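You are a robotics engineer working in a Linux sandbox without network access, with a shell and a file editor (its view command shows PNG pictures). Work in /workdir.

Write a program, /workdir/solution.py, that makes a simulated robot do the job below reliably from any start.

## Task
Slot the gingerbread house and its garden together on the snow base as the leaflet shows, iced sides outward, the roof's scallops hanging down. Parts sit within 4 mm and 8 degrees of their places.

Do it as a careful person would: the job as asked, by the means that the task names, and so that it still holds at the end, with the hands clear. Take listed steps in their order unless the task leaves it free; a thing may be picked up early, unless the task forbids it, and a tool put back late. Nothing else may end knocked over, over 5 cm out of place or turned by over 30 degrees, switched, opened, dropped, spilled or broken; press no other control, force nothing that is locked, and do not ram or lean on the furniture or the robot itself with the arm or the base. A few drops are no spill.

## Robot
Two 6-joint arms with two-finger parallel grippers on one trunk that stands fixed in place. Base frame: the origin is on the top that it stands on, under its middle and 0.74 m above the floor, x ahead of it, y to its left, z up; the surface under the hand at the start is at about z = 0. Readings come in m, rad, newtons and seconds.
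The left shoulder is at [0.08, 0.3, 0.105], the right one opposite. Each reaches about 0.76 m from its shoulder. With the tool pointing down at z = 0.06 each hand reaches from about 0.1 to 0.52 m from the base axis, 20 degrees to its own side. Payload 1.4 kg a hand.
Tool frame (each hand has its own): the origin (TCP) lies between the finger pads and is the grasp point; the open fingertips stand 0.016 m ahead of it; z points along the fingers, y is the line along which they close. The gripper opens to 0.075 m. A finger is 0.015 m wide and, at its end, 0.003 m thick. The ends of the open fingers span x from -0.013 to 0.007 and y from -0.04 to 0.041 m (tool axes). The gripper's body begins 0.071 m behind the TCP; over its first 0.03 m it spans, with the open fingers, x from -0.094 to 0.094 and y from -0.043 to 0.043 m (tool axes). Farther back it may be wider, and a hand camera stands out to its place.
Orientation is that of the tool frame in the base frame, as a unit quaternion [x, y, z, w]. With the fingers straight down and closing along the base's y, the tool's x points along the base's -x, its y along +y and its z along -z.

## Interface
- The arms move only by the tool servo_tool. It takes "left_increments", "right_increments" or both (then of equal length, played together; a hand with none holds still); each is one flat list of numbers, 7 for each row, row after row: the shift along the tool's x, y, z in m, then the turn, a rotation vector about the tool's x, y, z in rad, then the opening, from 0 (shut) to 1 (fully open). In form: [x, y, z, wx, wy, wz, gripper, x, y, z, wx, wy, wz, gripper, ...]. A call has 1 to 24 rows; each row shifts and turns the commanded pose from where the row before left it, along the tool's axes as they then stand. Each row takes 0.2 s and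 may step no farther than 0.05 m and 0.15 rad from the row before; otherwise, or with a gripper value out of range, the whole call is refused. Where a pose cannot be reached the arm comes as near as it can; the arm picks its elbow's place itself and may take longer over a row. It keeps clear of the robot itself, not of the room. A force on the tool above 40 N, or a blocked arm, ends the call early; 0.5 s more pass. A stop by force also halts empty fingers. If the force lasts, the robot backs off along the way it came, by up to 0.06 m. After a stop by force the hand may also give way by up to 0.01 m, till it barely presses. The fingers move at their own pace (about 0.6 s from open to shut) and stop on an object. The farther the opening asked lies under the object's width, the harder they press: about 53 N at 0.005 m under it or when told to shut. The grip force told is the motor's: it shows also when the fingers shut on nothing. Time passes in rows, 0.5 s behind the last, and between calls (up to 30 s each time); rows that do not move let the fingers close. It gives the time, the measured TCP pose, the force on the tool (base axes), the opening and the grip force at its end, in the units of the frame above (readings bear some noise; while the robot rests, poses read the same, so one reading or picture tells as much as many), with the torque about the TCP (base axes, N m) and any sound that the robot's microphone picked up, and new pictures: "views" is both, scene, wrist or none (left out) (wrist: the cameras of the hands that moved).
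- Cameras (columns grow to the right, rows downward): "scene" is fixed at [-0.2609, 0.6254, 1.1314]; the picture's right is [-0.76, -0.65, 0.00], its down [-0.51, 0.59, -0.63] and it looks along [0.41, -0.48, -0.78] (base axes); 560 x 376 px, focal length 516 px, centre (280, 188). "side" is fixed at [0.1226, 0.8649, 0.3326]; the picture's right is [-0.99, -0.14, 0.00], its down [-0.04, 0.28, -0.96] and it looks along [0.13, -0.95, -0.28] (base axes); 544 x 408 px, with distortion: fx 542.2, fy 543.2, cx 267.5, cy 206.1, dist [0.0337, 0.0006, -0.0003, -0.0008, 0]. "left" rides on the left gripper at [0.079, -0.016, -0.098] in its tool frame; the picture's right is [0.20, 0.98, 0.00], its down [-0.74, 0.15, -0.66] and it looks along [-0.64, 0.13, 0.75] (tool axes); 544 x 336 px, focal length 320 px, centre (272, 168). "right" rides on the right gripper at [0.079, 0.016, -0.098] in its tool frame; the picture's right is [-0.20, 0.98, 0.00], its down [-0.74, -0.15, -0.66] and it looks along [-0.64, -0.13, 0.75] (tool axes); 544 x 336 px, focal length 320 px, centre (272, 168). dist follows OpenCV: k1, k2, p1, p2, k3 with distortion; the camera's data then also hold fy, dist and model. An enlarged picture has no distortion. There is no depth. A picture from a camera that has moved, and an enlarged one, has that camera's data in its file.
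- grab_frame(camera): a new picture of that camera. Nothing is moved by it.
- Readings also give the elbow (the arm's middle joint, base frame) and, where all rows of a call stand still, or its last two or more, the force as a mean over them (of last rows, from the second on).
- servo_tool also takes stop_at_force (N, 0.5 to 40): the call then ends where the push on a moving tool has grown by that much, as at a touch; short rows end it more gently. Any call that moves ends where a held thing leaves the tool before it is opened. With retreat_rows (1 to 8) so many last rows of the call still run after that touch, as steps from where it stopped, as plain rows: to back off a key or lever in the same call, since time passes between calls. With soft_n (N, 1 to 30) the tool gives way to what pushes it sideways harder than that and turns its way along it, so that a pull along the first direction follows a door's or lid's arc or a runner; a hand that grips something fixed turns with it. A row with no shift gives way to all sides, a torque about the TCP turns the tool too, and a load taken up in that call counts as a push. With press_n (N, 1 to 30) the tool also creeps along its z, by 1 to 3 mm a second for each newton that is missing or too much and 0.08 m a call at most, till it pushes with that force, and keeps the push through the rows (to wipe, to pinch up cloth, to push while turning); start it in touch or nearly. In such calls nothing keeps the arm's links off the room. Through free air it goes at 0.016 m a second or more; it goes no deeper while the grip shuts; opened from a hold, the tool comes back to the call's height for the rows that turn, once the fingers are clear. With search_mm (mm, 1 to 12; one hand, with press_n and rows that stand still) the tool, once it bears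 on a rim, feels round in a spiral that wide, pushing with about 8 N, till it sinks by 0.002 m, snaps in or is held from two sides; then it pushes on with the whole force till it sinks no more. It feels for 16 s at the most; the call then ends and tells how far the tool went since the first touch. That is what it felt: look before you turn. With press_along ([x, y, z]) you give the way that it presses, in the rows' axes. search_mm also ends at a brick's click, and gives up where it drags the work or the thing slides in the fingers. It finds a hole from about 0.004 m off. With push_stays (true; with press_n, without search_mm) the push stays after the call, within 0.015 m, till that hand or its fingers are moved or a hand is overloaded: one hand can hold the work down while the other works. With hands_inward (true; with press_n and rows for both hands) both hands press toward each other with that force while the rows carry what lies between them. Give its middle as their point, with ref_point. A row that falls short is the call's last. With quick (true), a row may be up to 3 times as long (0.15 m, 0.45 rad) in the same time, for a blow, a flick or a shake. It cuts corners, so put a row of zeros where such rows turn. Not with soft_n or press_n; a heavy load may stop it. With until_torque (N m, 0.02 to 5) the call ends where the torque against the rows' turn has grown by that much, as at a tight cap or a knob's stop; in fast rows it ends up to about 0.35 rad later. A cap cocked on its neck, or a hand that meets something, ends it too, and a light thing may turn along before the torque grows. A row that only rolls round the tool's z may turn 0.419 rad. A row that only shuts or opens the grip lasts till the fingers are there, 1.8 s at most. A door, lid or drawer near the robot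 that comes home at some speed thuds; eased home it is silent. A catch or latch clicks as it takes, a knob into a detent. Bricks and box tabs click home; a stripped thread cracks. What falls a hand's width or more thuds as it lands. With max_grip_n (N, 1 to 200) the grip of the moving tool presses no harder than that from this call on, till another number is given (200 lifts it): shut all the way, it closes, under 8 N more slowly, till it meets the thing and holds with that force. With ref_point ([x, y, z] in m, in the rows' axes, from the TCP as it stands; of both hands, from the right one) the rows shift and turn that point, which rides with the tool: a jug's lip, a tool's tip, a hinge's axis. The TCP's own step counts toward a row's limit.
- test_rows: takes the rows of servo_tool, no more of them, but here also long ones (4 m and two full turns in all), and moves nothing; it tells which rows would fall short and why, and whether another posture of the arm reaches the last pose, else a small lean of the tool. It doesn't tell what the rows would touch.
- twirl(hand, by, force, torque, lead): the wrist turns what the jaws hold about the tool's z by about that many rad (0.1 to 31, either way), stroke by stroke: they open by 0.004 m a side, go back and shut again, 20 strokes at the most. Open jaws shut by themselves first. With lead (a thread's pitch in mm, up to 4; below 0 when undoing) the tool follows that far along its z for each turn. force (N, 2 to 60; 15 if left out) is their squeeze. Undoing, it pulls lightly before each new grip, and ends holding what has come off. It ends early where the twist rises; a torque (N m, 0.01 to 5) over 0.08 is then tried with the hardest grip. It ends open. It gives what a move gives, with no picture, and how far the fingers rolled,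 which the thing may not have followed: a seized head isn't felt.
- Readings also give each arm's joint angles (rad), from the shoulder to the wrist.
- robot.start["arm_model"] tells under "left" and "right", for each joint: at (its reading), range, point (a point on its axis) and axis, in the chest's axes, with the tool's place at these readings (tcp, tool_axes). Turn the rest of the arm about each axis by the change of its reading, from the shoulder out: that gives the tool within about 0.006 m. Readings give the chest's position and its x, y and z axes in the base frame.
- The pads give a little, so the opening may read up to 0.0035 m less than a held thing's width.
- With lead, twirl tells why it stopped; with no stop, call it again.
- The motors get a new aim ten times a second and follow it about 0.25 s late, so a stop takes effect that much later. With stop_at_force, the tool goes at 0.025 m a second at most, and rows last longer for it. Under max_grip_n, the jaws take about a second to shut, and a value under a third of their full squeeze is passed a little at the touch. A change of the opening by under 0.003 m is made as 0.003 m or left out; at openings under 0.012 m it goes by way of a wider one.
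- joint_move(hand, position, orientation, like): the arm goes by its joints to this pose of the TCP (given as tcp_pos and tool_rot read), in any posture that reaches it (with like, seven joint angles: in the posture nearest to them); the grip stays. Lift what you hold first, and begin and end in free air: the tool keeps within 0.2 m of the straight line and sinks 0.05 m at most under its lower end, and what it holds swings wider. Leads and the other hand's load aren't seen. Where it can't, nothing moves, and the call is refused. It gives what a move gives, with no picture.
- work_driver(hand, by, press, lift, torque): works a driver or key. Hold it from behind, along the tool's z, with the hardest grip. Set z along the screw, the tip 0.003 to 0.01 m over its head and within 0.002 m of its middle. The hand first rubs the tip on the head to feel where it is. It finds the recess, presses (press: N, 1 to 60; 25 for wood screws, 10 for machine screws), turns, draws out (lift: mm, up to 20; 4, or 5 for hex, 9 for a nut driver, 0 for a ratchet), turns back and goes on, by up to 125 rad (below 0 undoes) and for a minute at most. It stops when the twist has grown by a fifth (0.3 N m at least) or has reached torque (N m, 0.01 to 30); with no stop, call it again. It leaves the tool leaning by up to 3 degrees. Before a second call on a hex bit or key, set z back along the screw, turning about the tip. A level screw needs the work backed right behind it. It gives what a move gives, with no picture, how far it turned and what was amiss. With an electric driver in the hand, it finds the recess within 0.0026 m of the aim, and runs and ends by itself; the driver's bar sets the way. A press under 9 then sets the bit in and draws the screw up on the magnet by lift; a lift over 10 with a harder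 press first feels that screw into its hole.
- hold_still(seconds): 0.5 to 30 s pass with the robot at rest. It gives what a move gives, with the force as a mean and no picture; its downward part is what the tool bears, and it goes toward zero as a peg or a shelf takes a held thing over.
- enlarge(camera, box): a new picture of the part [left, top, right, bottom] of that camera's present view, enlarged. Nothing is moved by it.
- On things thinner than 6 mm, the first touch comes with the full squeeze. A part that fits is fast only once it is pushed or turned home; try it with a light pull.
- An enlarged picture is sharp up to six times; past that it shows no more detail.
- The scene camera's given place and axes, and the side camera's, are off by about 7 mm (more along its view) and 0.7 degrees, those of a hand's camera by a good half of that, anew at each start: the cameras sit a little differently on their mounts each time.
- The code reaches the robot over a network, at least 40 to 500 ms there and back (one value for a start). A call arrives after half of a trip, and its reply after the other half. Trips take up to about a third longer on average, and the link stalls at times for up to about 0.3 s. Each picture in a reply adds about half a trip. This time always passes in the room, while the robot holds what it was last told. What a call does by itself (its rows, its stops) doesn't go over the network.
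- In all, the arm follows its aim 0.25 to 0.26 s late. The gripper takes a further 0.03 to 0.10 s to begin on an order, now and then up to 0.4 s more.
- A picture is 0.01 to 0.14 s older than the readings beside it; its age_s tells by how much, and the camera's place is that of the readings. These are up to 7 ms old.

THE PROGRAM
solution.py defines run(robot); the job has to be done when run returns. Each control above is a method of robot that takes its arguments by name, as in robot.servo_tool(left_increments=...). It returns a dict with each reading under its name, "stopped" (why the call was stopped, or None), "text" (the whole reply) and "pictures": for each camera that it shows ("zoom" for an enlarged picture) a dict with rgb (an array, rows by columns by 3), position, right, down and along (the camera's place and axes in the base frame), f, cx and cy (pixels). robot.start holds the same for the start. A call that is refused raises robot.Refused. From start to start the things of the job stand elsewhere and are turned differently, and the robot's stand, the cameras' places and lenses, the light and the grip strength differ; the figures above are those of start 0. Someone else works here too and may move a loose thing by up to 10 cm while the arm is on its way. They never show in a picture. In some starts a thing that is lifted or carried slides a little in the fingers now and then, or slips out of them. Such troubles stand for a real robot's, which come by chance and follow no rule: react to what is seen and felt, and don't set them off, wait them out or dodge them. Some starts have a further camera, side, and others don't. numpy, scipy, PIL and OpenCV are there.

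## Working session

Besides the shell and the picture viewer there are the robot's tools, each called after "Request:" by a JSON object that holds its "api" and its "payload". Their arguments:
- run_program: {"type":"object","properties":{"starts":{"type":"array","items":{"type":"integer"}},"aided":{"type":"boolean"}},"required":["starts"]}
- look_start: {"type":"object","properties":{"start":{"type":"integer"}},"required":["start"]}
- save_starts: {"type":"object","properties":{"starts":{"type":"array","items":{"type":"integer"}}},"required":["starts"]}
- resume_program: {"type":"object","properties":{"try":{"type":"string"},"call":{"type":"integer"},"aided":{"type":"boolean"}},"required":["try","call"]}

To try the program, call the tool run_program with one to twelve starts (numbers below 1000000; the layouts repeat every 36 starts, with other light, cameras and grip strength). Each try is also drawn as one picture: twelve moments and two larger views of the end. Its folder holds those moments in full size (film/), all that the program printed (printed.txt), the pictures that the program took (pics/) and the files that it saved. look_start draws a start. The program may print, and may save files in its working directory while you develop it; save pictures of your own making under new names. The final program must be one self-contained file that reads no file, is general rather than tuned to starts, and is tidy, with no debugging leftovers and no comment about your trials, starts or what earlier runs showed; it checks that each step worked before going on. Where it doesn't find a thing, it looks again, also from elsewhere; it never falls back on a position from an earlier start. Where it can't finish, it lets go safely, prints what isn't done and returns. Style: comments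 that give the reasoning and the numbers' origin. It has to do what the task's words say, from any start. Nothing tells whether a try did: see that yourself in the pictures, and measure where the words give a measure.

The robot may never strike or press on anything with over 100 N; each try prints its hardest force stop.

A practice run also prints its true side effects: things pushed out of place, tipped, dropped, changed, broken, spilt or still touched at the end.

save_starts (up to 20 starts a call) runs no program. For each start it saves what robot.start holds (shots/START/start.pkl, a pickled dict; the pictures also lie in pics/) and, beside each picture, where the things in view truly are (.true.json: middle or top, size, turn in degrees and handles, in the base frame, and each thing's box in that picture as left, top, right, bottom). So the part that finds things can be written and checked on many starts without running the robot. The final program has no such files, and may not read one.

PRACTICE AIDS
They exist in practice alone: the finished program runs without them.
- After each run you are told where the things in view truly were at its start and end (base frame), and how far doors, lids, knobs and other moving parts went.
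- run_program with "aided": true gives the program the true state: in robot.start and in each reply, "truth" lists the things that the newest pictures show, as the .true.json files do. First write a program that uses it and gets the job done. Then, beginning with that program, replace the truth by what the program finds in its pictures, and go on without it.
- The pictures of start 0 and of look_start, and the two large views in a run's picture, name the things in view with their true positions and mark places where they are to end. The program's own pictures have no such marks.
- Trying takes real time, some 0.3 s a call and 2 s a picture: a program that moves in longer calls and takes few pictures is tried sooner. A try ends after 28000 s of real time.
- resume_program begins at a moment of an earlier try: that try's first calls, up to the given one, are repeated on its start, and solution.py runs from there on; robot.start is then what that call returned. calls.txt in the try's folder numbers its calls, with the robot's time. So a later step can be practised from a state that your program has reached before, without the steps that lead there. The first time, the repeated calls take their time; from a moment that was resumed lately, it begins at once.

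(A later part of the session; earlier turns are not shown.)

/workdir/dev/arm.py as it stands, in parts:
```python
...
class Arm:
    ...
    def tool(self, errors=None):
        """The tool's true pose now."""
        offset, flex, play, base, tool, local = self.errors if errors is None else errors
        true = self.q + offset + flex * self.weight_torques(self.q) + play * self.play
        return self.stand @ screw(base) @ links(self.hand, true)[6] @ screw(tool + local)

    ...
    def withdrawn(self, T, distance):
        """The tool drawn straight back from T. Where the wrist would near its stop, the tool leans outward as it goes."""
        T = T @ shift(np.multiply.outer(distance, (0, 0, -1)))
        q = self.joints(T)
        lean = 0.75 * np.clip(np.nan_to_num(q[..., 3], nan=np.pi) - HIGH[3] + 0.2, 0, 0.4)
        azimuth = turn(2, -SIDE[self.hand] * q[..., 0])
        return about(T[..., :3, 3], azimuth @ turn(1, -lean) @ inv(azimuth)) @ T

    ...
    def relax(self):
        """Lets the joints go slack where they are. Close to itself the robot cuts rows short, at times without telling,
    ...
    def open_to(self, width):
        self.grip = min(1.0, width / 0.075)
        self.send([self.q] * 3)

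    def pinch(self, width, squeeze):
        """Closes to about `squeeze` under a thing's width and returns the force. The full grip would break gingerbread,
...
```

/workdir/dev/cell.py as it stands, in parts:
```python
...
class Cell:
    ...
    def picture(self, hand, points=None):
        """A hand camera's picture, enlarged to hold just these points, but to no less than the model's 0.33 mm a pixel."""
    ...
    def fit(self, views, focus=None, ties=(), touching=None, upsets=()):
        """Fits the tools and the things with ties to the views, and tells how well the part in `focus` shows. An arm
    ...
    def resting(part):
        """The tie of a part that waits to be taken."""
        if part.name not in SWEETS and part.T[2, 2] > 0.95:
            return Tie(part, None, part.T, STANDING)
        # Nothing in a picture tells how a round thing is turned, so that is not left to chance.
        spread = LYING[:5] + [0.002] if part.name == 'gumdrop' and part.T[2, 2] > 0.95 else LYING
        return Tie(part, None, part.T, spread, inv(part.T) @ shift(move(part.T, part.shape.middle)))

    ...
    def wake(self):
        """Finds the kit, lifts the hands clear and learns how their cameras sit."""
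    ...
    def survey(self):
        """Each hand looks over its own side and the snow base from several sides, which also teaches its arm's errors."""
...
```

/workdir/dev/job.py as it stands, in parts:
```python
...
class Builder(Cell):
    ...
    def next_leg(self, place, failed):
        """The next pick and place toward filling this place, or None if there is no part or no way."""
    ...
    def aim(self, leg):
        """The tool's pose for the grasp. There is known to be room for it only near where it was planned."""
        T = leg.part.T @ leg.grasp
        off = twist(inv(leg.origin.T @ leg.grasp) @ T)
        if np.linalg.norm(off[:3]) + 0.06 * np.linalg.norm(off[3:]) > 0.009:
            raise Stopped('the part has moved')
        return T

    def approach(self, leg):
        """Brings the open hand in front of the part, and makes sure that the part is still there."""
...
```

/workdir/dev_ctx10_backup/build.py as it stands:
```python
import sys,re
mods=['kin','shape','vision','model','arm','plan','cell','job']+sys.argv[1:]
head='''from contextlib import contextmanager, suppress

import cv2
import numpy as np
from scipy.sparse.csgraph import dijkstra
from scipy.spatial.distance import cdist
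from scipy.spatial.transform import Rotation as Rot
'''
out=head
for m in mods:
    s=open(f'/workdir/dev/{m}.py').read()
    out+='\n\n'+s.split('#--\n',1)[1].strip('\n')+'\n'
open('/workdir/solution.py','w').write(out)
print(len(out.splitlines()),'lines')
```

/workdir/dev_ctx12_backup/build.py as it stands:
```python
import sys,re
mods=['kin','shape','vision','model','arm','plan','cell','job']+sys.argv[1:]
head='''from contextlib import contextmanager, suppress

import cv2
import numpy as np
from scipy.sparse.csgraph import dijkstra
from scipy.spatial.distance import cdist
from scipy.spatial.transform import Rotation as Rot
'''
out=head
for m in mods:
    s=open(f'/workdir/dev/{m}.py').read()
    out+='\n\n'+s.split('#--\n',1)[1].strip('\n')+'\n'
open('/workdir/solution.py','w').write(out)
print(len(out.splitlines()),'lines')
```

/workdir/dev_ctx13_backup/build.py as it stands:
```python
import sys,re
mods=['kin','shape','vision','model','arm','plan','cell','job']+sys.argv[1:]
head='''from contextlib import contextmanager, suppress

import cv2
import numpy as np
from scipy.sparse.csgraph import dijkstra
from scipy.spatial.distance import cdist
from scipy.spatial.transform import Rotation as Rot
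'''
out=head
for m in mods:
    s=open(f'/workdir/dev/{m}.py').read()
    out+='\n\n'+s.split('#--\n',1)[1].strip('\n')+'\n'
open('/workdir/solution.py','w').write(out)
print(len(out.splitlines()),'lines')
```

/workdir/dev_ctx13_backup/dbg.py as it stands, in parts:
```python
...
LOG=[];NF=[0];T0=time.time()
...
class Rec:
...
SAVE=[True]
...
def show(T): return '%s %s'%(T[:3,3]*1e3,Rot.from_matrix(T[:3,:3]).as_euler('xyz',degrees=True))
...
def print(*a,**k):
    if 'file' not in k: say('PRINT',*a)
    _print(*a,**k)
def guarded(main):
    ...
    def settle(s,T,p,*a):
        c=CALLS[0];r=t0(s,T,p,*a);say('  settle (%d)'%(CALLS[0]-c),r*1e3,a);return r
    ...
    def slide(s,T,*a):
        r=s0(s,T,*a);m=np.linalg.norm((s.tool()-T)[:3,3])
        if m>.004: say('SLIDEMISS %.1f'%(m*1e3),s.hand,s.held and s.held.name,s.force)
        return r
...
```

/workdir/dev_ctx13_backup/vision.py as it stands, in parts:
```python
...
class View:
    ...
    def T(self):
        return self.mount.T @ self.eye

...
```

```bash
cat /tmp/bash_jobs.1000/c9bc5e883ba3/stdout /tmp/bash_jobs.1000/c9bc5e883ba3/stderr | head -60
```

```text
0 (0, 0) 1.5l 1.5l 5.4r(26s)r 1.6r 3.8l(78s)r 4.0l(48s) 2.9l 7.7r(24s)r(20s) 5.7r(12s)r(13s) 1.7r 1.6r 1.5r 1.6r 1.6r 2.6r 2.3r 269s
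1 (0, -0.05) 1.5l 1.8l 5.7r(13s)l 1.7l 5.0l(72s) 4.6l(41s) 2.9l 6.1r(23s)r(22s) 6.1r(13s)r(15s) 1.7l 1.6r 1.5r 2.6l 1.6r 3.3r 2.3r 236s
2 (0.05, 0.1) 1.5r 1.8l 2.2r 2.5r 1.7r 4.3l(33s) 4.4lr 4.2r(10s) 3.8r 1.6r 1.6r 1.5r 1.6r 1.6r 2.3r 2.6r 81s
3 (0, 0) 1.5l 1.5l 6.5r(19s)l 1.8r 3.8l(77s)r(11s) 4.1l(46s) 2.9l 6.6r(22s)r(22s) 6.4r(12s)r(13s) 1.7r 1.6r(11s) 1.5r 1.7r 1.6r 3.3l 2.3r 265s
4 (0, -0.05) 1.5l 1.5l 4.8r(14s)l 1.7l 4.9l(75s) 3.7l 2.9l 6.4r(27s)r(23s) 5.5r(12s)l 3.1rl 1.6r 1.5r 2.5l 1.6r 3.3r 2.3r 200s
5 (0.05, 0.1) 1.5r 1.6l 3.0r 2.6r 1.7r 3.7l 4.5l 4.7r(24s) 4.1r(13s) 1.6r 1.6r(10s) 1.5r 1.6r 1.8r 2.3r 3.2r 95s
/058_start10 window gable  r(-0.8 0.5 20/19) r(-2.0 -2.5 12/12) r(0.3 0.0 13/13) | l(-2.5 0.6 34/34) l(0.0 0.4 24/23) |
/058_start10 door gable  r(-0.7 -1.0 54/51) r(-1.5 -1.5 35/34) r(-1.6 -0.7 21/20) |
/058_start11 window gable  r(-3.6 -2.5 17/18) r(-1.1 -1.1 15/16) r(1.6 0.0 16/16) | r(-1.4 -0.9 50/52) r(-3.5 -0.7 31/32) r(-0.9 -0.3 23/24) |
/058_start11 door gable  r(-0.6 -0.2 54/52) r(-4.5 -0.0 34/33) r(-1.7 -0.4 21/19) |
/058_start12 window gable  r(-4.7 1.4 14/14) r(-1.8 -0.3 13/13) r(0.9 -0.2 13/13) | r(-3.1 -0.6 44/46) r(-3.2 0.3 32/32) r(-1.6 -0.6 22/24) |
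/058_start12 door gable  r(-0.4 -0.8 48/46) r(-0.1 -0.3 36/35) r(-0.6 -0.3 21/19) |
/058_start13 window gable  r(-1.8 1.2 24/23) | l(-0.3 -0.2 52/51) l(-2.9 0.1 34/34) l(-0.8 0.1 21/20) |
/058_start13 door gable  r(0.2 -0.6 54/51) r(-0.6 -2.3 34/34) r(-0.5 -0.6 22/19) |
s/058_start3 window gable  r(-1.0 -0.7 25/24) r(-0.5 0.6 15/16) r(-0.3 0.6 13/14) | r(0.3 -0.1 16/16) r(0.1 0.9 16/16) | l(-0.6 -0.1 53/52) l(-2.9 -0.4 34/34) l(-0.9 0.9 20/19) |
s/058_start3 door gable  r(0.0 -0.3 51/49) r(-3.6 -0.8 34/33) r(0.0 -2.2 28/29) r(-1.4 -2.2 34/33) r(-1.1 -0.7 27/26) r(-1.8 -1.3 33/32) r(-1.2 -0.6 17/16) |
s/058_start8 window gable  r(-0.5 1.9 22/23) r(-1.8 -0.3 13/12) r(-0.0 0.1 13/12) | r(1.1 2.8 20/21) r(0.5 1.0 16/17) | r(0.8 -1.4 14/14) r(-0.1 0.5 12/12) | l(-2.6 0.1 34/34) l(-0.9 -0.3 25/24) |
s/058_start8 door gable  r(0.2 -0.4 54/52) r(-1.0 -2.5 35/35) r(0.0 -0.3 24/22) |
```

```bash
cd /workdir/dev; cat > x.py <<'E'
from dbg import *
#--
LIMIT[0]=5000;SAVE[0]=False
def main(robot):
    b=Builder(robot);b.wake();b.survey();b.lost=[]
    leg=b.next_leg(b.places[6],[]);arm=leg.arm;print(show(leg.grasp));s=''
    b.approach(leg);arm.slide(b.aim(leg))
    for k in range(70):
        if k%7==0:
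            b.fit([b.picture(arm.hand)],b.resting(leg.part));arm.settle(leg.part.T@leg.grasp,np.zeros(3),.0012)
        c=len(LOG);F=arm.pinch(leg.width,.001);arm.relax();F2=arm.squeeze;arm.open_to(leg.opening)
        s+=' %.0f'%F+('/%.0f'%F2 if abs(F-F2)>1.6 else '')
        if any('crash' in x[3]['text'] for x in LOG[c:]): s+=' CRASH %s'%['crash' in x[3]['text'] for x in LOG[c:]];break
    print(s);arm.slide(arm.withdrawn(arm.tool(),leg.back))
run=guarded(main)
E
python3 build.py dbg x
```

```text
2292 lines
```

Request:
{"api": "run_program", "payload": {"starts": [1,5,7,13,37,73]}}

```text
start 1: the program ran to its end; ended at 543 s after 343 calls; force stops 0; side effects: none; picture: runs/060_start1/film.png
truly, at the start (base frame, m): gingerbread side wall middle [0.24, 0.25, 0.047], turned -90.0 degrees; gingerbread side wall middle [0.31, 0.25, 0.047], turned -90.0 degrees; gingerbread door gable middle [0.4, -0.2, 0.071], turned -90.0 degrees; gingerbread window gable middle [0.475, -0.2, 0.071], turned -90.0 degrees; gingerbread roof panel middle [0.39, 0.25, 0.045], turned -90.0 degrees; gingerbread roof panel middle [0.465, 0.25, 0.045], turned -90.0 degrees; gingerbread ridge strip middle [0.3, 0.392, 0.026], turned -90.0 degrees; gingerbread chimney middle [0.22, -0.331, 0.027], turned 45.0 degrees; gumdrop middle [0.278, -0.219, 0.02], turned -85.0 degrees; peppermint stick middle [0.385, -0.345, 0.042], turned -90.0 degrees; gingerbread fence middle [0.24, -0.155, 0.03], turned -90.0 degrees; gumdrop middle [0.367, -0.204, 0.02], turned 131.0 degrees; peppermint stick middle [0.455, -0.345, 0.042], turned -90.0 degrees; gingerbread fence middle [0.24, -0.245, 0.03], turned -90.0 degrees; gingerbread fir tree middle [0.32, -0.155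, 0.05], turned -90.0 degrees; gingerbread man middle [0.32, -0.24, 0.047], turned -90.0 degrees
truly, at the end (base frame, m): gingerbread side wall middle [0.24, 0.25, 0.047], turned -90.0 degrees; gingerbread side wall middle [0.31, 0.25, 0.047], turned -90.0 degrees; gingerbread door gable middle [0.4, -0.2, 0.071], turned -90.0 degrees; gingerbread window gable middle [0.475, -0.2, 0.071], turned -90.0 degrees; gingerbread roof panel middle [0.39, 0.25, 0.045], turned -90.0 degrees; gingerbread roof panel middle [0.465, 0.25, 0.045], turned -90.0 degrees; gingerbread ridge strip middle [0.3, 0.393, 0.026], turned -90.0 degrees; gingerbread chimney middle [0.22, -0.331, 0.027], turned 45.0 degrees; gumdrop middle [0.278, -0.219, 0.02], turned -85.0 degrees; peppermint stick middle [0.385, -0.345, 0.042], turned -90.0 degrees; gingerbread fence middle [0.24, -0.155, 0.03], turned -90.0 degrees; gumdrop middle [0.367, -0.204, 0.02], turned 131.0 degrees; peppermint stick middle [0.455, -0.345, 0.042], turned -90.0 degrees; gingerbread fence middle [0.24, -0.245, 0.03], turned -90.0 degrees; gingerbread fir tree middle [0.32, -0.155, 0.05], turned -90.0 degrees; gingerbread man middle [0.32, -0.24, 0.047], turned -90.0 degrees
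[ 3.5 -0.  16.3] [-180.   30. -180.]
 4 6 6 6 5 5 6 6 6 6 6 6 6 6 5 6 6 6 6 6 6 6 6 6 6 6 6 6 6 6 6 6 6 6 6 5 6 6 6 6 6 6 5 7 6 6 6 6 6 5 6 5 6 6 6 6 5 6 6 6 6 6 6 6 6 6 6 6 6 5

start 5: the program ran to its end; ended at 454 s after 343 calls; force stops 0; side effects: none; picture: runs/060_start5/film.png
truly, at the start (base frame, m): gingerbread side wall middle [0.24, 0.25, 0.047], turned -90.0 degrees; gingerbread side wall middle [0.31, 0.25, 0.047], turned -90.0 degrees; gingerbread door gable middle [0.4, -0.2, 0.071], turned -90.0 degrees; gingerbread window gable middle [0.475, -0.2, 0.071], turned -90.0 degrees; gingerbread roof panel middle [0.39, 0.25, 0.045], turned -90.0 degrees; gingerbread roof panel middle [0.465, 0.25, 0.045], turned -90.0 degrees; gingerbread ridge strip middle [0.3, 0.392, 0.026], turned -90.0 degrees; gingerbread chimney middle [0.47, -0.305, 0.027], turned -108.0 degrees; gumdrop middle [0.344, -0.333, 0.02], turned 160.0 degrees; peppermint stick middle [0.385, -0.345, 0.042], turned -90.0 degrees; gingerbread fence middle [0.24, -0.155, 0.03], turned -90.0 degrees; gumdrop middle [0.293, -0.24, 0.02], turned -97.0 degrees; peppermint stick middle [0.455, -0.345, 0.042], turned -90.0 degrees; gingerbread fence middle [0.24, -0.245, 0.03], turned -90.0 degrees; gingerbread fir tree middle [0.32, -0.155, 0.05], turned -90.0 degrees; gingerbread man middle [0.32, -0.24, 0.047], turned -90.0 degrees
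truly, at the end (base frame, m): gingerbread side wall middle [0.24, 0.25, 0.047], turned -90.0 degrees; gingerbread side wall middle [0.31, 0.25, 0.047], turned -90.0 degrees; gingerbread door gable middle [0.4, -0.2, 0.071], turned -90.0 degrees; gingerbread window gable middle [0.475, -0.2, 0.071], turned -90.0 degrees; gingerbread roof panel middle [0.39, 0.25, 0.045], turned -90.0 degrees; gingerbread roof panel middle [0.465, 0.25, 0.045], turned -90.0 degrees; gingerbread ridge strip middle [0.3, 0.393, 0.026], turned -90.0 degrees; gingerbread chimney middle [0.47, -0.305, 0.027], turned -108.0 degrees; gumdrop middle [0.344, -0.333, 0.02], turned 160.0 degrees; peppermint stick middle [0.385, -0.345, 0.042], turned -90.0 degrees; gingerbread fence middle [0.24, -0.155, 0.03], turned -90.0 degrees; gumdrop middle [0.293, -0.24, 0.02], turned -97.0 degrees; peppermint stick middle [0.455, -0.345, 0.042], turned -90.0 degrees; gingerbread fence middle [0.24, -0.245, 0.03], turned -90.0 degrees; gingerbread fir tree middle [0.32, -0.155, 0.05], turned -90.0 degrees; gingerbread man middle [0.32, -0.24, 0.047], turned -90.0 degrees
[-6.5  0.  16.3] [180.  30. 180.]
 4 5 5 5 5 5 6 5 5 5 5 5 5 6 6 5 6 5 5 5 5 5 6 5 5 5 5 5 6 6 5 5 5 5 5 5 6 5 5 5 5 5 6 6 5 5 5 5 5 5 5 5 5 5 5 5 5 5 6 5 5 5 5 5 6 5 6 5 5 5

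start 7: the program ran to its end; ended at 430 s after 340 calls; force stops 0; side effects: none; picture: runs/060_start7/film.png
truly, at the start (base frame, m): gingerbread side wall middle [0.24, 0.25, 0.047], turned -90.0 degrees; gingerbread side wall middle [0.31, 0.25, 0.047], turned -90.0 degrees; gingerbread door gable middle [0.4, -0.2, 0.071], turned -90.0 degrees; gingerbread window gable middle [0.475, -0.2, 0.071], turned -90.0 degrees; gingerbread roof panel middle [0.39, 0.25, 0.045], turned -90.0 degrees; gingerbread roof panel middle [0.465, 0.25, 0.045], turned -90.0 degrees; gingerbread ridge strip middle [0.3, 0.392, 0.026], turned -90.0 degrees; gingerbread chimney middle [0.178, -0.19, 0.01], turned 81.0 degrees; gumdrop middle [0.359, -0.208, 0.02], turned 23.0 degrees; peppermint stick middle [0.385, -0.345, 0.042], turned -90.0 degrees; gingerbread fence middle [0.24, -0.155, 0.03], turned -90.0 degrees; gumdrop middle [0.276, -0.183, 0.02], turned -109.0 degrees; peppermint stick middle [0.455, -0.345, 0.042], turned -90.0 degrees; gingerbread fence middle [0.24, -0.245, 0.03], turned -90.0 degrees; gingerbread fir tree middle [0.32, -0.155, 0.05], turned -90.0 degrees; gingerbread man middle [0.32, -0.24, 0.047], turned -90.0 degrees
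truly, at the end (base frame, m): gingerbread side wall middle [0.24, 0.25, 0.047], turned -90.0 degrees; gingerbread side wall middle [0.31, 0.25, 0.047], turned -90.0 degrees; gingerbread door gable middle [0.4, -0.2, 0.071], turned -90.0 degrees; gingerbread window gable middle [0.475, -0.2, 0.071], turned -90.0 degrees; gingerbread roof panel middle [0.39, 0.25, 0.045], turned -90.0 degrees; gingerbread roof panel middle [0.465, 0.25, 0.045], turned -90.0 degrees; gingerbread ridge strip middle [0.3, 0.391, 0.026], turned -90.0 degrees; gingerbread chimney middle [0.178, -0.19, 0.01], turned 81.0 degrees; gumdrop middle [0.359, -0.208, 0.02], turned 23.0 degrees; peppermint stick middle [0.385, -0.345, 0.042], turned -90.0 degrees; gingerbread fence middle [0.24, -0.155, 0.03], turned -90.0 degrees; gumdrop middle [0.276, -0.183, 0.02], turned -109.0 degrees; peppermint stick middle [0.455, -0.345, 0.042], turned -90.0 degrees; gingerbread fence middle [0.24, -0.245, 0.03], turned -90.0 degrees; gingerbread fir tree middle [0.32, -0.155, 0.05], turned -90.0 degrees; gingerbread man middle [0.32, -0.24, 0.047], turned -90.0 degrees
[-6.5  0.  16.3] [180.  30. 180.]
 4 5 6 6 6 6 6 6 6 6 6 5 6 6 6 5 6 6 6 6 6 5 6 6 6 6 6 6 5 6 6 6 6 6 6 5 6 6 6 5 6 5 6 6 6 6 6 6 6 6 6 6 6 6 5 6 6 6 6 6 6 6 6 6 6 6 6 6 6 6

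start 13: the program ran to its end; ended at 491 s after 343 calls; force stops 0; side effects: none; picture: runs/060_start13/film.png
truly, at the start (base frame, m): gingerbread side wall middle [0.24, 0.25, 0.047], turned -90.0 degrees; gingerbread side wall middle [0.31, 0.25, 0.047], turned -90.0 degrees; gingerbread door gable middle [0.4, -0.2, 0.071], turned -90.0 degrees; gingerbread window gable middle [0.475, -0.2, 0.071], turned -90.0 degrees; gingerbread roof panel middle [0.39, 0.25, 0.045], turned -90.0 degrees; gingerbread roof panel middle [0.465, 0.25, 0.045], turned -90.0 degrees; gingerbread ridge strip middle [0.3, 0.392, 0.026], turned -90.0 degrees; gingerbread chimney middle [0.179, -0.217, 0.01], turned 176.0 degrees; gumdrop middle [0.303, -0.301, 0.02], turned 26.0 degrees; peppermint stick middle [0.385, -0.345, 0.042], turned -90.0 degrees; gingerbread fence middle [0.24, -0.155, 0.03], turned -90.0 degrees; gumdrop middle [0.489, -0.304, 0.02], turned 13.0 degrees; peppermint stick middle [0.455, -0.345, 0.042], turned -90.0 degrees; gingerbread fence middle [0.24, -0.245, 0.03], turned -90.0 degrees; gingerbread fir tree middle [0.32, -0.155, 0.05], turned -90.0 degrees; gingerbread man middle [0.32, -0.24, 0.047], turned -90.0 degrees
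truly, at the end (base frame, m): gingerbread side wall middle [0.24, 0.25, 0.047], turned -90.0 degrees; gingerbread side wall middle [0.31, 0.25, 0.047], turned -90.0 degrees; gingerbread door gable middle [0.4, -0.2, 0.071], turned -90.0 degrees; gingerbread window gable middle [0.475, -0.2, 0.071], turned -90.0 degrees; gingerbread roof panel middle [0.39, 0.25, 0.045], turned -90.0 degrees; gingerbread roof panel middle [0.465, 0.25, 0.045], turned -90.0 degrees; gingerbread ridge strip middle [0.299, 0.391, 0.026], turned -90.0 degrees; gingerbread chimney middle [0.179, -0.217, 0.01], turned 176.0 degrees; gumdrop middle [0.303, -0.301, 0.02], turned 26.0 degrees; peppermint stick middle [0.385, -0.345, 0.042], turned -90.0 degrees; gingerbread fence middle [0.24, -0.155, 0.03], turned -90.0 degrees; gumdrop middle [0.489, -0.304, 0.02], turned 13.0 degrees; peppermint stick middle [0.455, -0.345, 0.042], turned -90.0 degrees; gingerbread fence middle [0.24, -0.245, 0.03], turned -90.0 degrees; gingerbread fir tree middle [0.32, -0.155, 0.05], turned -90.0 degrees; gingerbread man middle [0.32, -0.24, 0.047], turned -90.0 degrees
[ 3.5 -0.  16.3] [-180.   30. -180.]
 4 6 6 6 6 6 6 6 6 6 6 6 6 5 6 6 6 6 6 6 6 6 6 6 6 6 6 6 6 6 6 6 6 6 6 6 6 7 6 6 6 6 6 6 6 6 6 6 6 6 6 6 6 6 6 6 6 7 6 6 6 6 6 6 6 6 6 6 6 6

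start 37: the program ran to its end; ended at 502 s after 345 calls; force stops 0; side effects: none; picture: runs/060_start37/film.png
truly, at the start (base frame, m): gingerbread side wall middle [0.24, 0.25, 0.047], turned -90.0 degrees; gingerbread side wall middle [0.31, 0.25, 0.047], turned -90.0 degrees; gingerbread door gable middle [0.4, -0.2, 0.071], turned -90.0 degrees; gingerbread window gable middle [0.475, -0.2, 0.071], turned -90.0 degrees; gingerbread roof panel middle [0.39, 0.25, 0.045], turned -90.0 degrees; gingerbread roof panel middle [0.465, 0.25, 0.045], turned -90.0 degrees; gingerbread ridge strip middle [0.3, 0.392, 0.026], turned -90.0 degrees; gingerbread chimney middle [0.22, -0.331, 0.027], turned 45.0 degrees; gumdrop middle [0.278, -0.219, 0.02], turned -85.0 degrees; peppermint stick middle [0.385, -0.345, 0.042], turned -90.0 degrees; gingerbread fence middle [0.24, -0.155, 0.03], turned -90.0 degrees; gumdrop middle [0.367, -0.204, 0.02], turned 131.0 degrees; peppermint stick middle [0.455, -0.345, 0.042], turned -90.0 degrees; gingerbread fence middle [0.24, -0.245, 0.03], turned -90.0 degrees; gingerbread fir tree middle [0.32, -0.155, 0.05], turned -90.0 degrees; gingerbread man middle [0.32, -0.24, 0.047], turned -90.0 degrees
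truly, at the end (base frame, m): gingerbread side wall middle [0.24, 0.25, 0.047], turned -90.0 degrees; gingerbread side wall middle [0.31, 0.25, 0.047], turned -90.0 degrees; gingerbread door gable middle [0.4, -0.2, 0.071], turned -90.0 degrees; gingerbread window gable middle [0.475, -0.2, 0.071], turned -90.0 degrees; gingerbread roof panel middle [0.39, 0.25, 0.045], turned -90.0 degrees; gingerbread roof panel middle [0.465, 0.25, 0.045], turned -90.0 degrees; gingerbread ridge strip middle [0.3, 0.391, 0.026], turned -90.0 degrees; gingerbread chimney middle [0.22, -0.331, 0.027], turned 45.0 degrees; gumdrop middle [0.278, -0.219, 0.02], turned -85.0 degrees; peppermint stick middle [0.385, -0.345, 0.042], turned -90.0 degrees; gingerbread fence middle [0.24, -0.155, 0.03], turned -90.0 degrees; gumdrop middle [0.367, -0.204, 0.02], turned 131.0 degrees; peppermint stick middle [0.455, -0.345, 0.042], turned -90.0 degrees; gingerbread fence middle [0.24, -0.245, 0.03], turned -90.0 degrees; gingerbread fir tree middle [0.32, -0.155, 0.05], turned -90.0 degrees; gingerbread man middle [0.32, -0.24, 0.047], turned -90.0 degrees
[ 3.5 -0.  16.3] [-180.   30. -180.]
 4 6 6 6 6 6 5 6 6 6 6 6 6 6 6 6 6 6 6 6 6 6 6 6 5 6 6 6 6 6 5 6 6 5 6 6 6 5 6 6 6 6 6 6 6 5 6 6 6 6 6 6 6 6 6 5 6 6 6 6 6 6 6 6 6 6 6 6 6 6

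start 73: the program ran to its end; ended at 491 s after 342 calls; force stops 0; side effects: none; picture: runs/060_start73/film.png
truly, at the start (base frame, m): gingerbread side wall middle [0.24, 0.25, 0.047], turned -90.0 degrees; gingerbread side wall middle [0.31, 0.25, 0.047], turned -90.0 degrees; gingerbread door gable middle [0.4, -0.2, 0.071], turned -90.0 degrees; gingerbread window gable middle [0.475, -0.2, 0.071], turned -90.0 degrees; gingerbread roof panel middle [0.39, 0.25, 0.045], turned -90.0 degrees; gingerbread roof panel middle [0.465, 0.25, 0.045], turned -90.0 degrees; gingerbread ridge strip middle [0.3, 0.392, 0.026], turned -90.0 degrees; gingerbread chimney middle [0.22, -0.331, 0.027], turned 45.0 degrees; gumdrop middle [0.278, -0.219, 0.02], turned -85.0 degrees; peppermint stick middle [0.385, -0.345, 0.042], turned -90.0 degrees; gingerbread fence middle [0.24, -0.155, 0.03], turned -90.0 degrees; gumdrop middle [0.367, -0.204, 0.02], turned 131.0 degrees; peppermint stick middle [0.455, -0.345, 0.042], turned -90.0 degrees; gingerbread fence middle [0.24, -0.245, 0.03], turned -90.0 degrees; gingerbread fir tree middle [0.32, -0.155, 0.05], turned -90.0 degrees; gingerbread man middle [0.32, -0.24, 0.047], turned -90.0 degrees
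truly, at the end (base frame, m): gingerbread side wall middle [0.24, 0.25, 0.047], turned -90.0 degrees; gingerbread side wall middle [0.31, 0.25, 0.047], turned -90.0 degrees; gingerbread door gable middle [0.4, -0.2, 0.071], turned -90.0 degrees; gingerbread window gable middle [0.475, -0.2, 0.071], turned -90.0 degrees; gingerbread roof panel middle [0.39, 0.25, 0.045], turned -90.0 degrees; gingerbread roof panel middle [0.465, 0.25, 0.045], turned -90.0 degrees; gingerbread ridge strip middle [0.3, 0.393, 0.026], turned -90.0 degrees; gingerbread chimney middle [0.22, -0.331, 0.027], turned 45.0 degrees; gumdrop middle [0.278, -0.219, 0.02], turned -85.0 degrees; peppermint stick middle [0.385, -0.345, 0.042], turned -90.0 degrees; gingerbread fence middle [0.24, -0.155, 0.03], turned -90.0 degrees; gumdrop middle [0.367, -0.204, 0.02], turned 131.0 degrees; peppermint stick middle [0.455, -0.345, 0.042], turned -90.0 degrees; gingerbread fence middle [0.24, -0.245, 0.03], turned -90.0 degrees; gingerbread fir tree middle [0.32, -0.155, 0.05], turned -90.0 degrees; gingerbread man middle [0.32, -0.24, 0.047], turned -90.0 degrees
[ 3.5 -0.  16.3] [-180.   30. -180.]
 4 5 6 6 6 6 6 6 5 6 6 5 6 6 6 5 6 5 6 5 5 6 6 5 6 6 6 6 6 6 6 6 6 6 6 6 6 6 6 6 6 6 6 6 6 6 5 6 5 6 6 6 6 6 6 6 6 6 6 6 6 6 6 6 5 5 6 6 6 6
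```

```bash
cd /workdir/dev; cp x_full.py x.py; python3 build.py dbg x; wc -l ../solution.py *.py; cat x_full.py; cat dbg.py | head -80
```

```text
2281 lines
  2281 ../solution.py
   298 arm.py
    16 build.py
    41 cal.py
     9 calp.py
   314 cell.py
   157 dbg.py
   493 job.py
   115 kin.py
   138 model.py
    20 off.py
   157 plan.py
     8 sh.py
   205 shape.py
    12 t.py
    16 tc.py
    49 v.py
   399 vision.py
     4 x.py
     4 x_full.py
    24 x_grip056.py
  4760 total
from dbg import *
#--
full_trace()
run=guarded(run)
from job import *
#--
import pickle,time,os,sys,traceback,copy
np.set_printoptions(precision=1,suppress=True,linewidth=220)
LOG=[];NF=[0];T0=time.time()
def say(*a):
    with open('log.txt','a') as f: print('[%d %.0f]'%(CALLS[0],time.time()-T0),*a,file=f)
CALLS=[0];MARK=[0];LIMIT=[330,5400]
class Cap(BaseException): pass
class Rec:
    def __init__(s,robot): s.r=robot;s.start=robot.start;s.Refused=robot.Refused;s.last=None
    def __getattr__(s,n):
        if n.startswith('__'): raise AttributeError(n)
        def f(**k):
            CALLS[0]+=1
            if CALLS[0]-MARK[0]>LIMIT[0] or time.time()-T0>LIMIT[1]: raise Cap()
            r=getattr(s.r,n)(**k);s.last=r
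            LOG.append((CALLS[0],n,k,{a:b for a,b in r.items() if a!='pictures'}))
            if r.get('stopped') or 'sound' in r['text'] or 'heard' in r['text']: say('REPLY',r.get('stopped'),[l for l in r['text'].splitlines() if 'sound' in l or 'heard' in l])
            return r
        return f
def overlay(fit,k=0,scale=1.5):
    p=fit.probes[k];v=p.view
    im=cv2.resize(np.ascontiguousarray(v.rgb[:,:,::-1]),None,fx=scale,fy=scale,interpolation=cv2.INTER_CUBIC)
    if len(p.px):
        at=p.linearise([])[0];found,score=p.peaks(at,1.0)
        good=(score>0.65)&(np.abs(found-at)<1.2)
        for q,g in zip(p.px+p.normal*at[:,None],good):
            cv2.circle(im,tuple(np.rint(((q+0.5)*scale-0.5)*16).astype(int)),14,(0,255,0) if g else (255,0,255),-1,cv2.LINE_AA,4)
    return im
def dump(obj,name):
    class P(pickle.Pickler):
        def persistent_id(s,o):
            if isinstance(o,Rec) or type(o).__name__=='FakeRobot': return 'robot'
            for k,v in NAMED.items():
                if o is v: return k
        def reducer_override(s,o):
            if type(o) is View: return (_mkview,({k:v for k,v in o.__dict__.items() if k not in('log','mount')},),{'mount':o.mount})
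            return NotImplemented
    with open(name,'wb') as f: P(f).dump(obj)
def _mkview(d):
    v=View.__new__(View);v.__dict__.update(d);v.log=np.log(v.rgb.astype(np.float32)+12);return v
NAMED={**{'S_'+k:v for k,v in SHAPES.items()},'POLE':POLE,'ROOM':ROOM,**{'L%d'%k:v for k,v in LINK_SHAPES.items()},**{'c_'+c.__name__:c for c in(Thing,View,Tie,Shape,Arm,Cell,Grasps,Balls,Builder,Place,Leg)},'BLANKET':BLANKET,'mk':_mkview}
def load(name,robot):
    class U(pickle.Unpickler):
        def persistent_load(s,k): return robot if k=='robot' else NAMED[k]
    with open(name,'rb') as f: o=U(f).load()
    for c in o:
        if isinstance(c,Cell): c.arms['left'].partner,c.arms['right'].partner=c.arms['right'],c.arms['left']
    return o
_fit=Cell.fit;FITS=[]
_run=Fit.run
def run_(s): FITS.append(s);return _run(s)
Fit.run=run_
SAVE=[True]
def save_fit(f,n):
    if not SAVE[0]: return
    ims=[overlay(f,i,1.0) for i in range(len(f.probes))];H=max(i.shape[0] for i in ims)
    cv2.imwrite('f%03d.jpg'%n,np.hstack([np.pad(i,((0,H-i.shape[0]),(0,0),(0,0))) for i in ims]))
def fit_(self,views,focus=None,*a,**k):
    NF[0]+=1
    if SAVE[0]: dump((self,views,(focus,)+a,k),'f%03d.pkl'%NF[0])
    self.scenery();before={arm.hand:arm.tool() for arm in self.arms.values()};seats={h:x.seat for h,x in self.arms.items()}
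    del FITS[:];t=time.time();r=_fit(self,views,focus,*a,**k)
    f=min(FITS,key=lambda f:abs(f.support(focus.thing)-r)) if focus else FITS[0]
    s='fit %d %.1fs x%d%s share %.2f'%(NF[0],time.time()-t,len(FITS),'W' if f is not FITS[0] else '',r)
    for v in views: s+=' | %s f%.0f %.2f d%s'%(v.mount.name,v.f,f.support(view=v),twist(inv(before[v.mount.name])@v.mount.T)*1e3 if v.mount.name in before else '')
    for th in f.free:
        if th.name in SHAPES: s+='\n      %s %.2f at %s sd %s'%(th.name,f.support(th),show(th.T),np.sqrt(np.diag(f.spread(th)))*1e3)
    for h,x in self.arms.items():
        if x.held:
            d=twist(x.seat@inv(seats[h]))*1e3;s+=' seat d%s'%d
            if np.linalg.norm(d[:3])>2.5 or abs(d[4])>50: say('SEATJUMP',NF[0],d,'share %.2f'%r)
    say(s);save_fit(f,NF[0])
    return r
_polish=Cell.polish
def polish_(self,focus,snaps,*a):
    NF[0]+=1;del FITS[:];r=_polish(self,focus,snaps,*a)
    f=min(FITS,key=lambda f:abs(f.support(focus.thing)-r))
    say('polish',NF[0],focus.thing.name,'%.2f'%r,'x%d'%len(FITS),show(focus.thing.T));save_fit(f,NF[0]);return r
```

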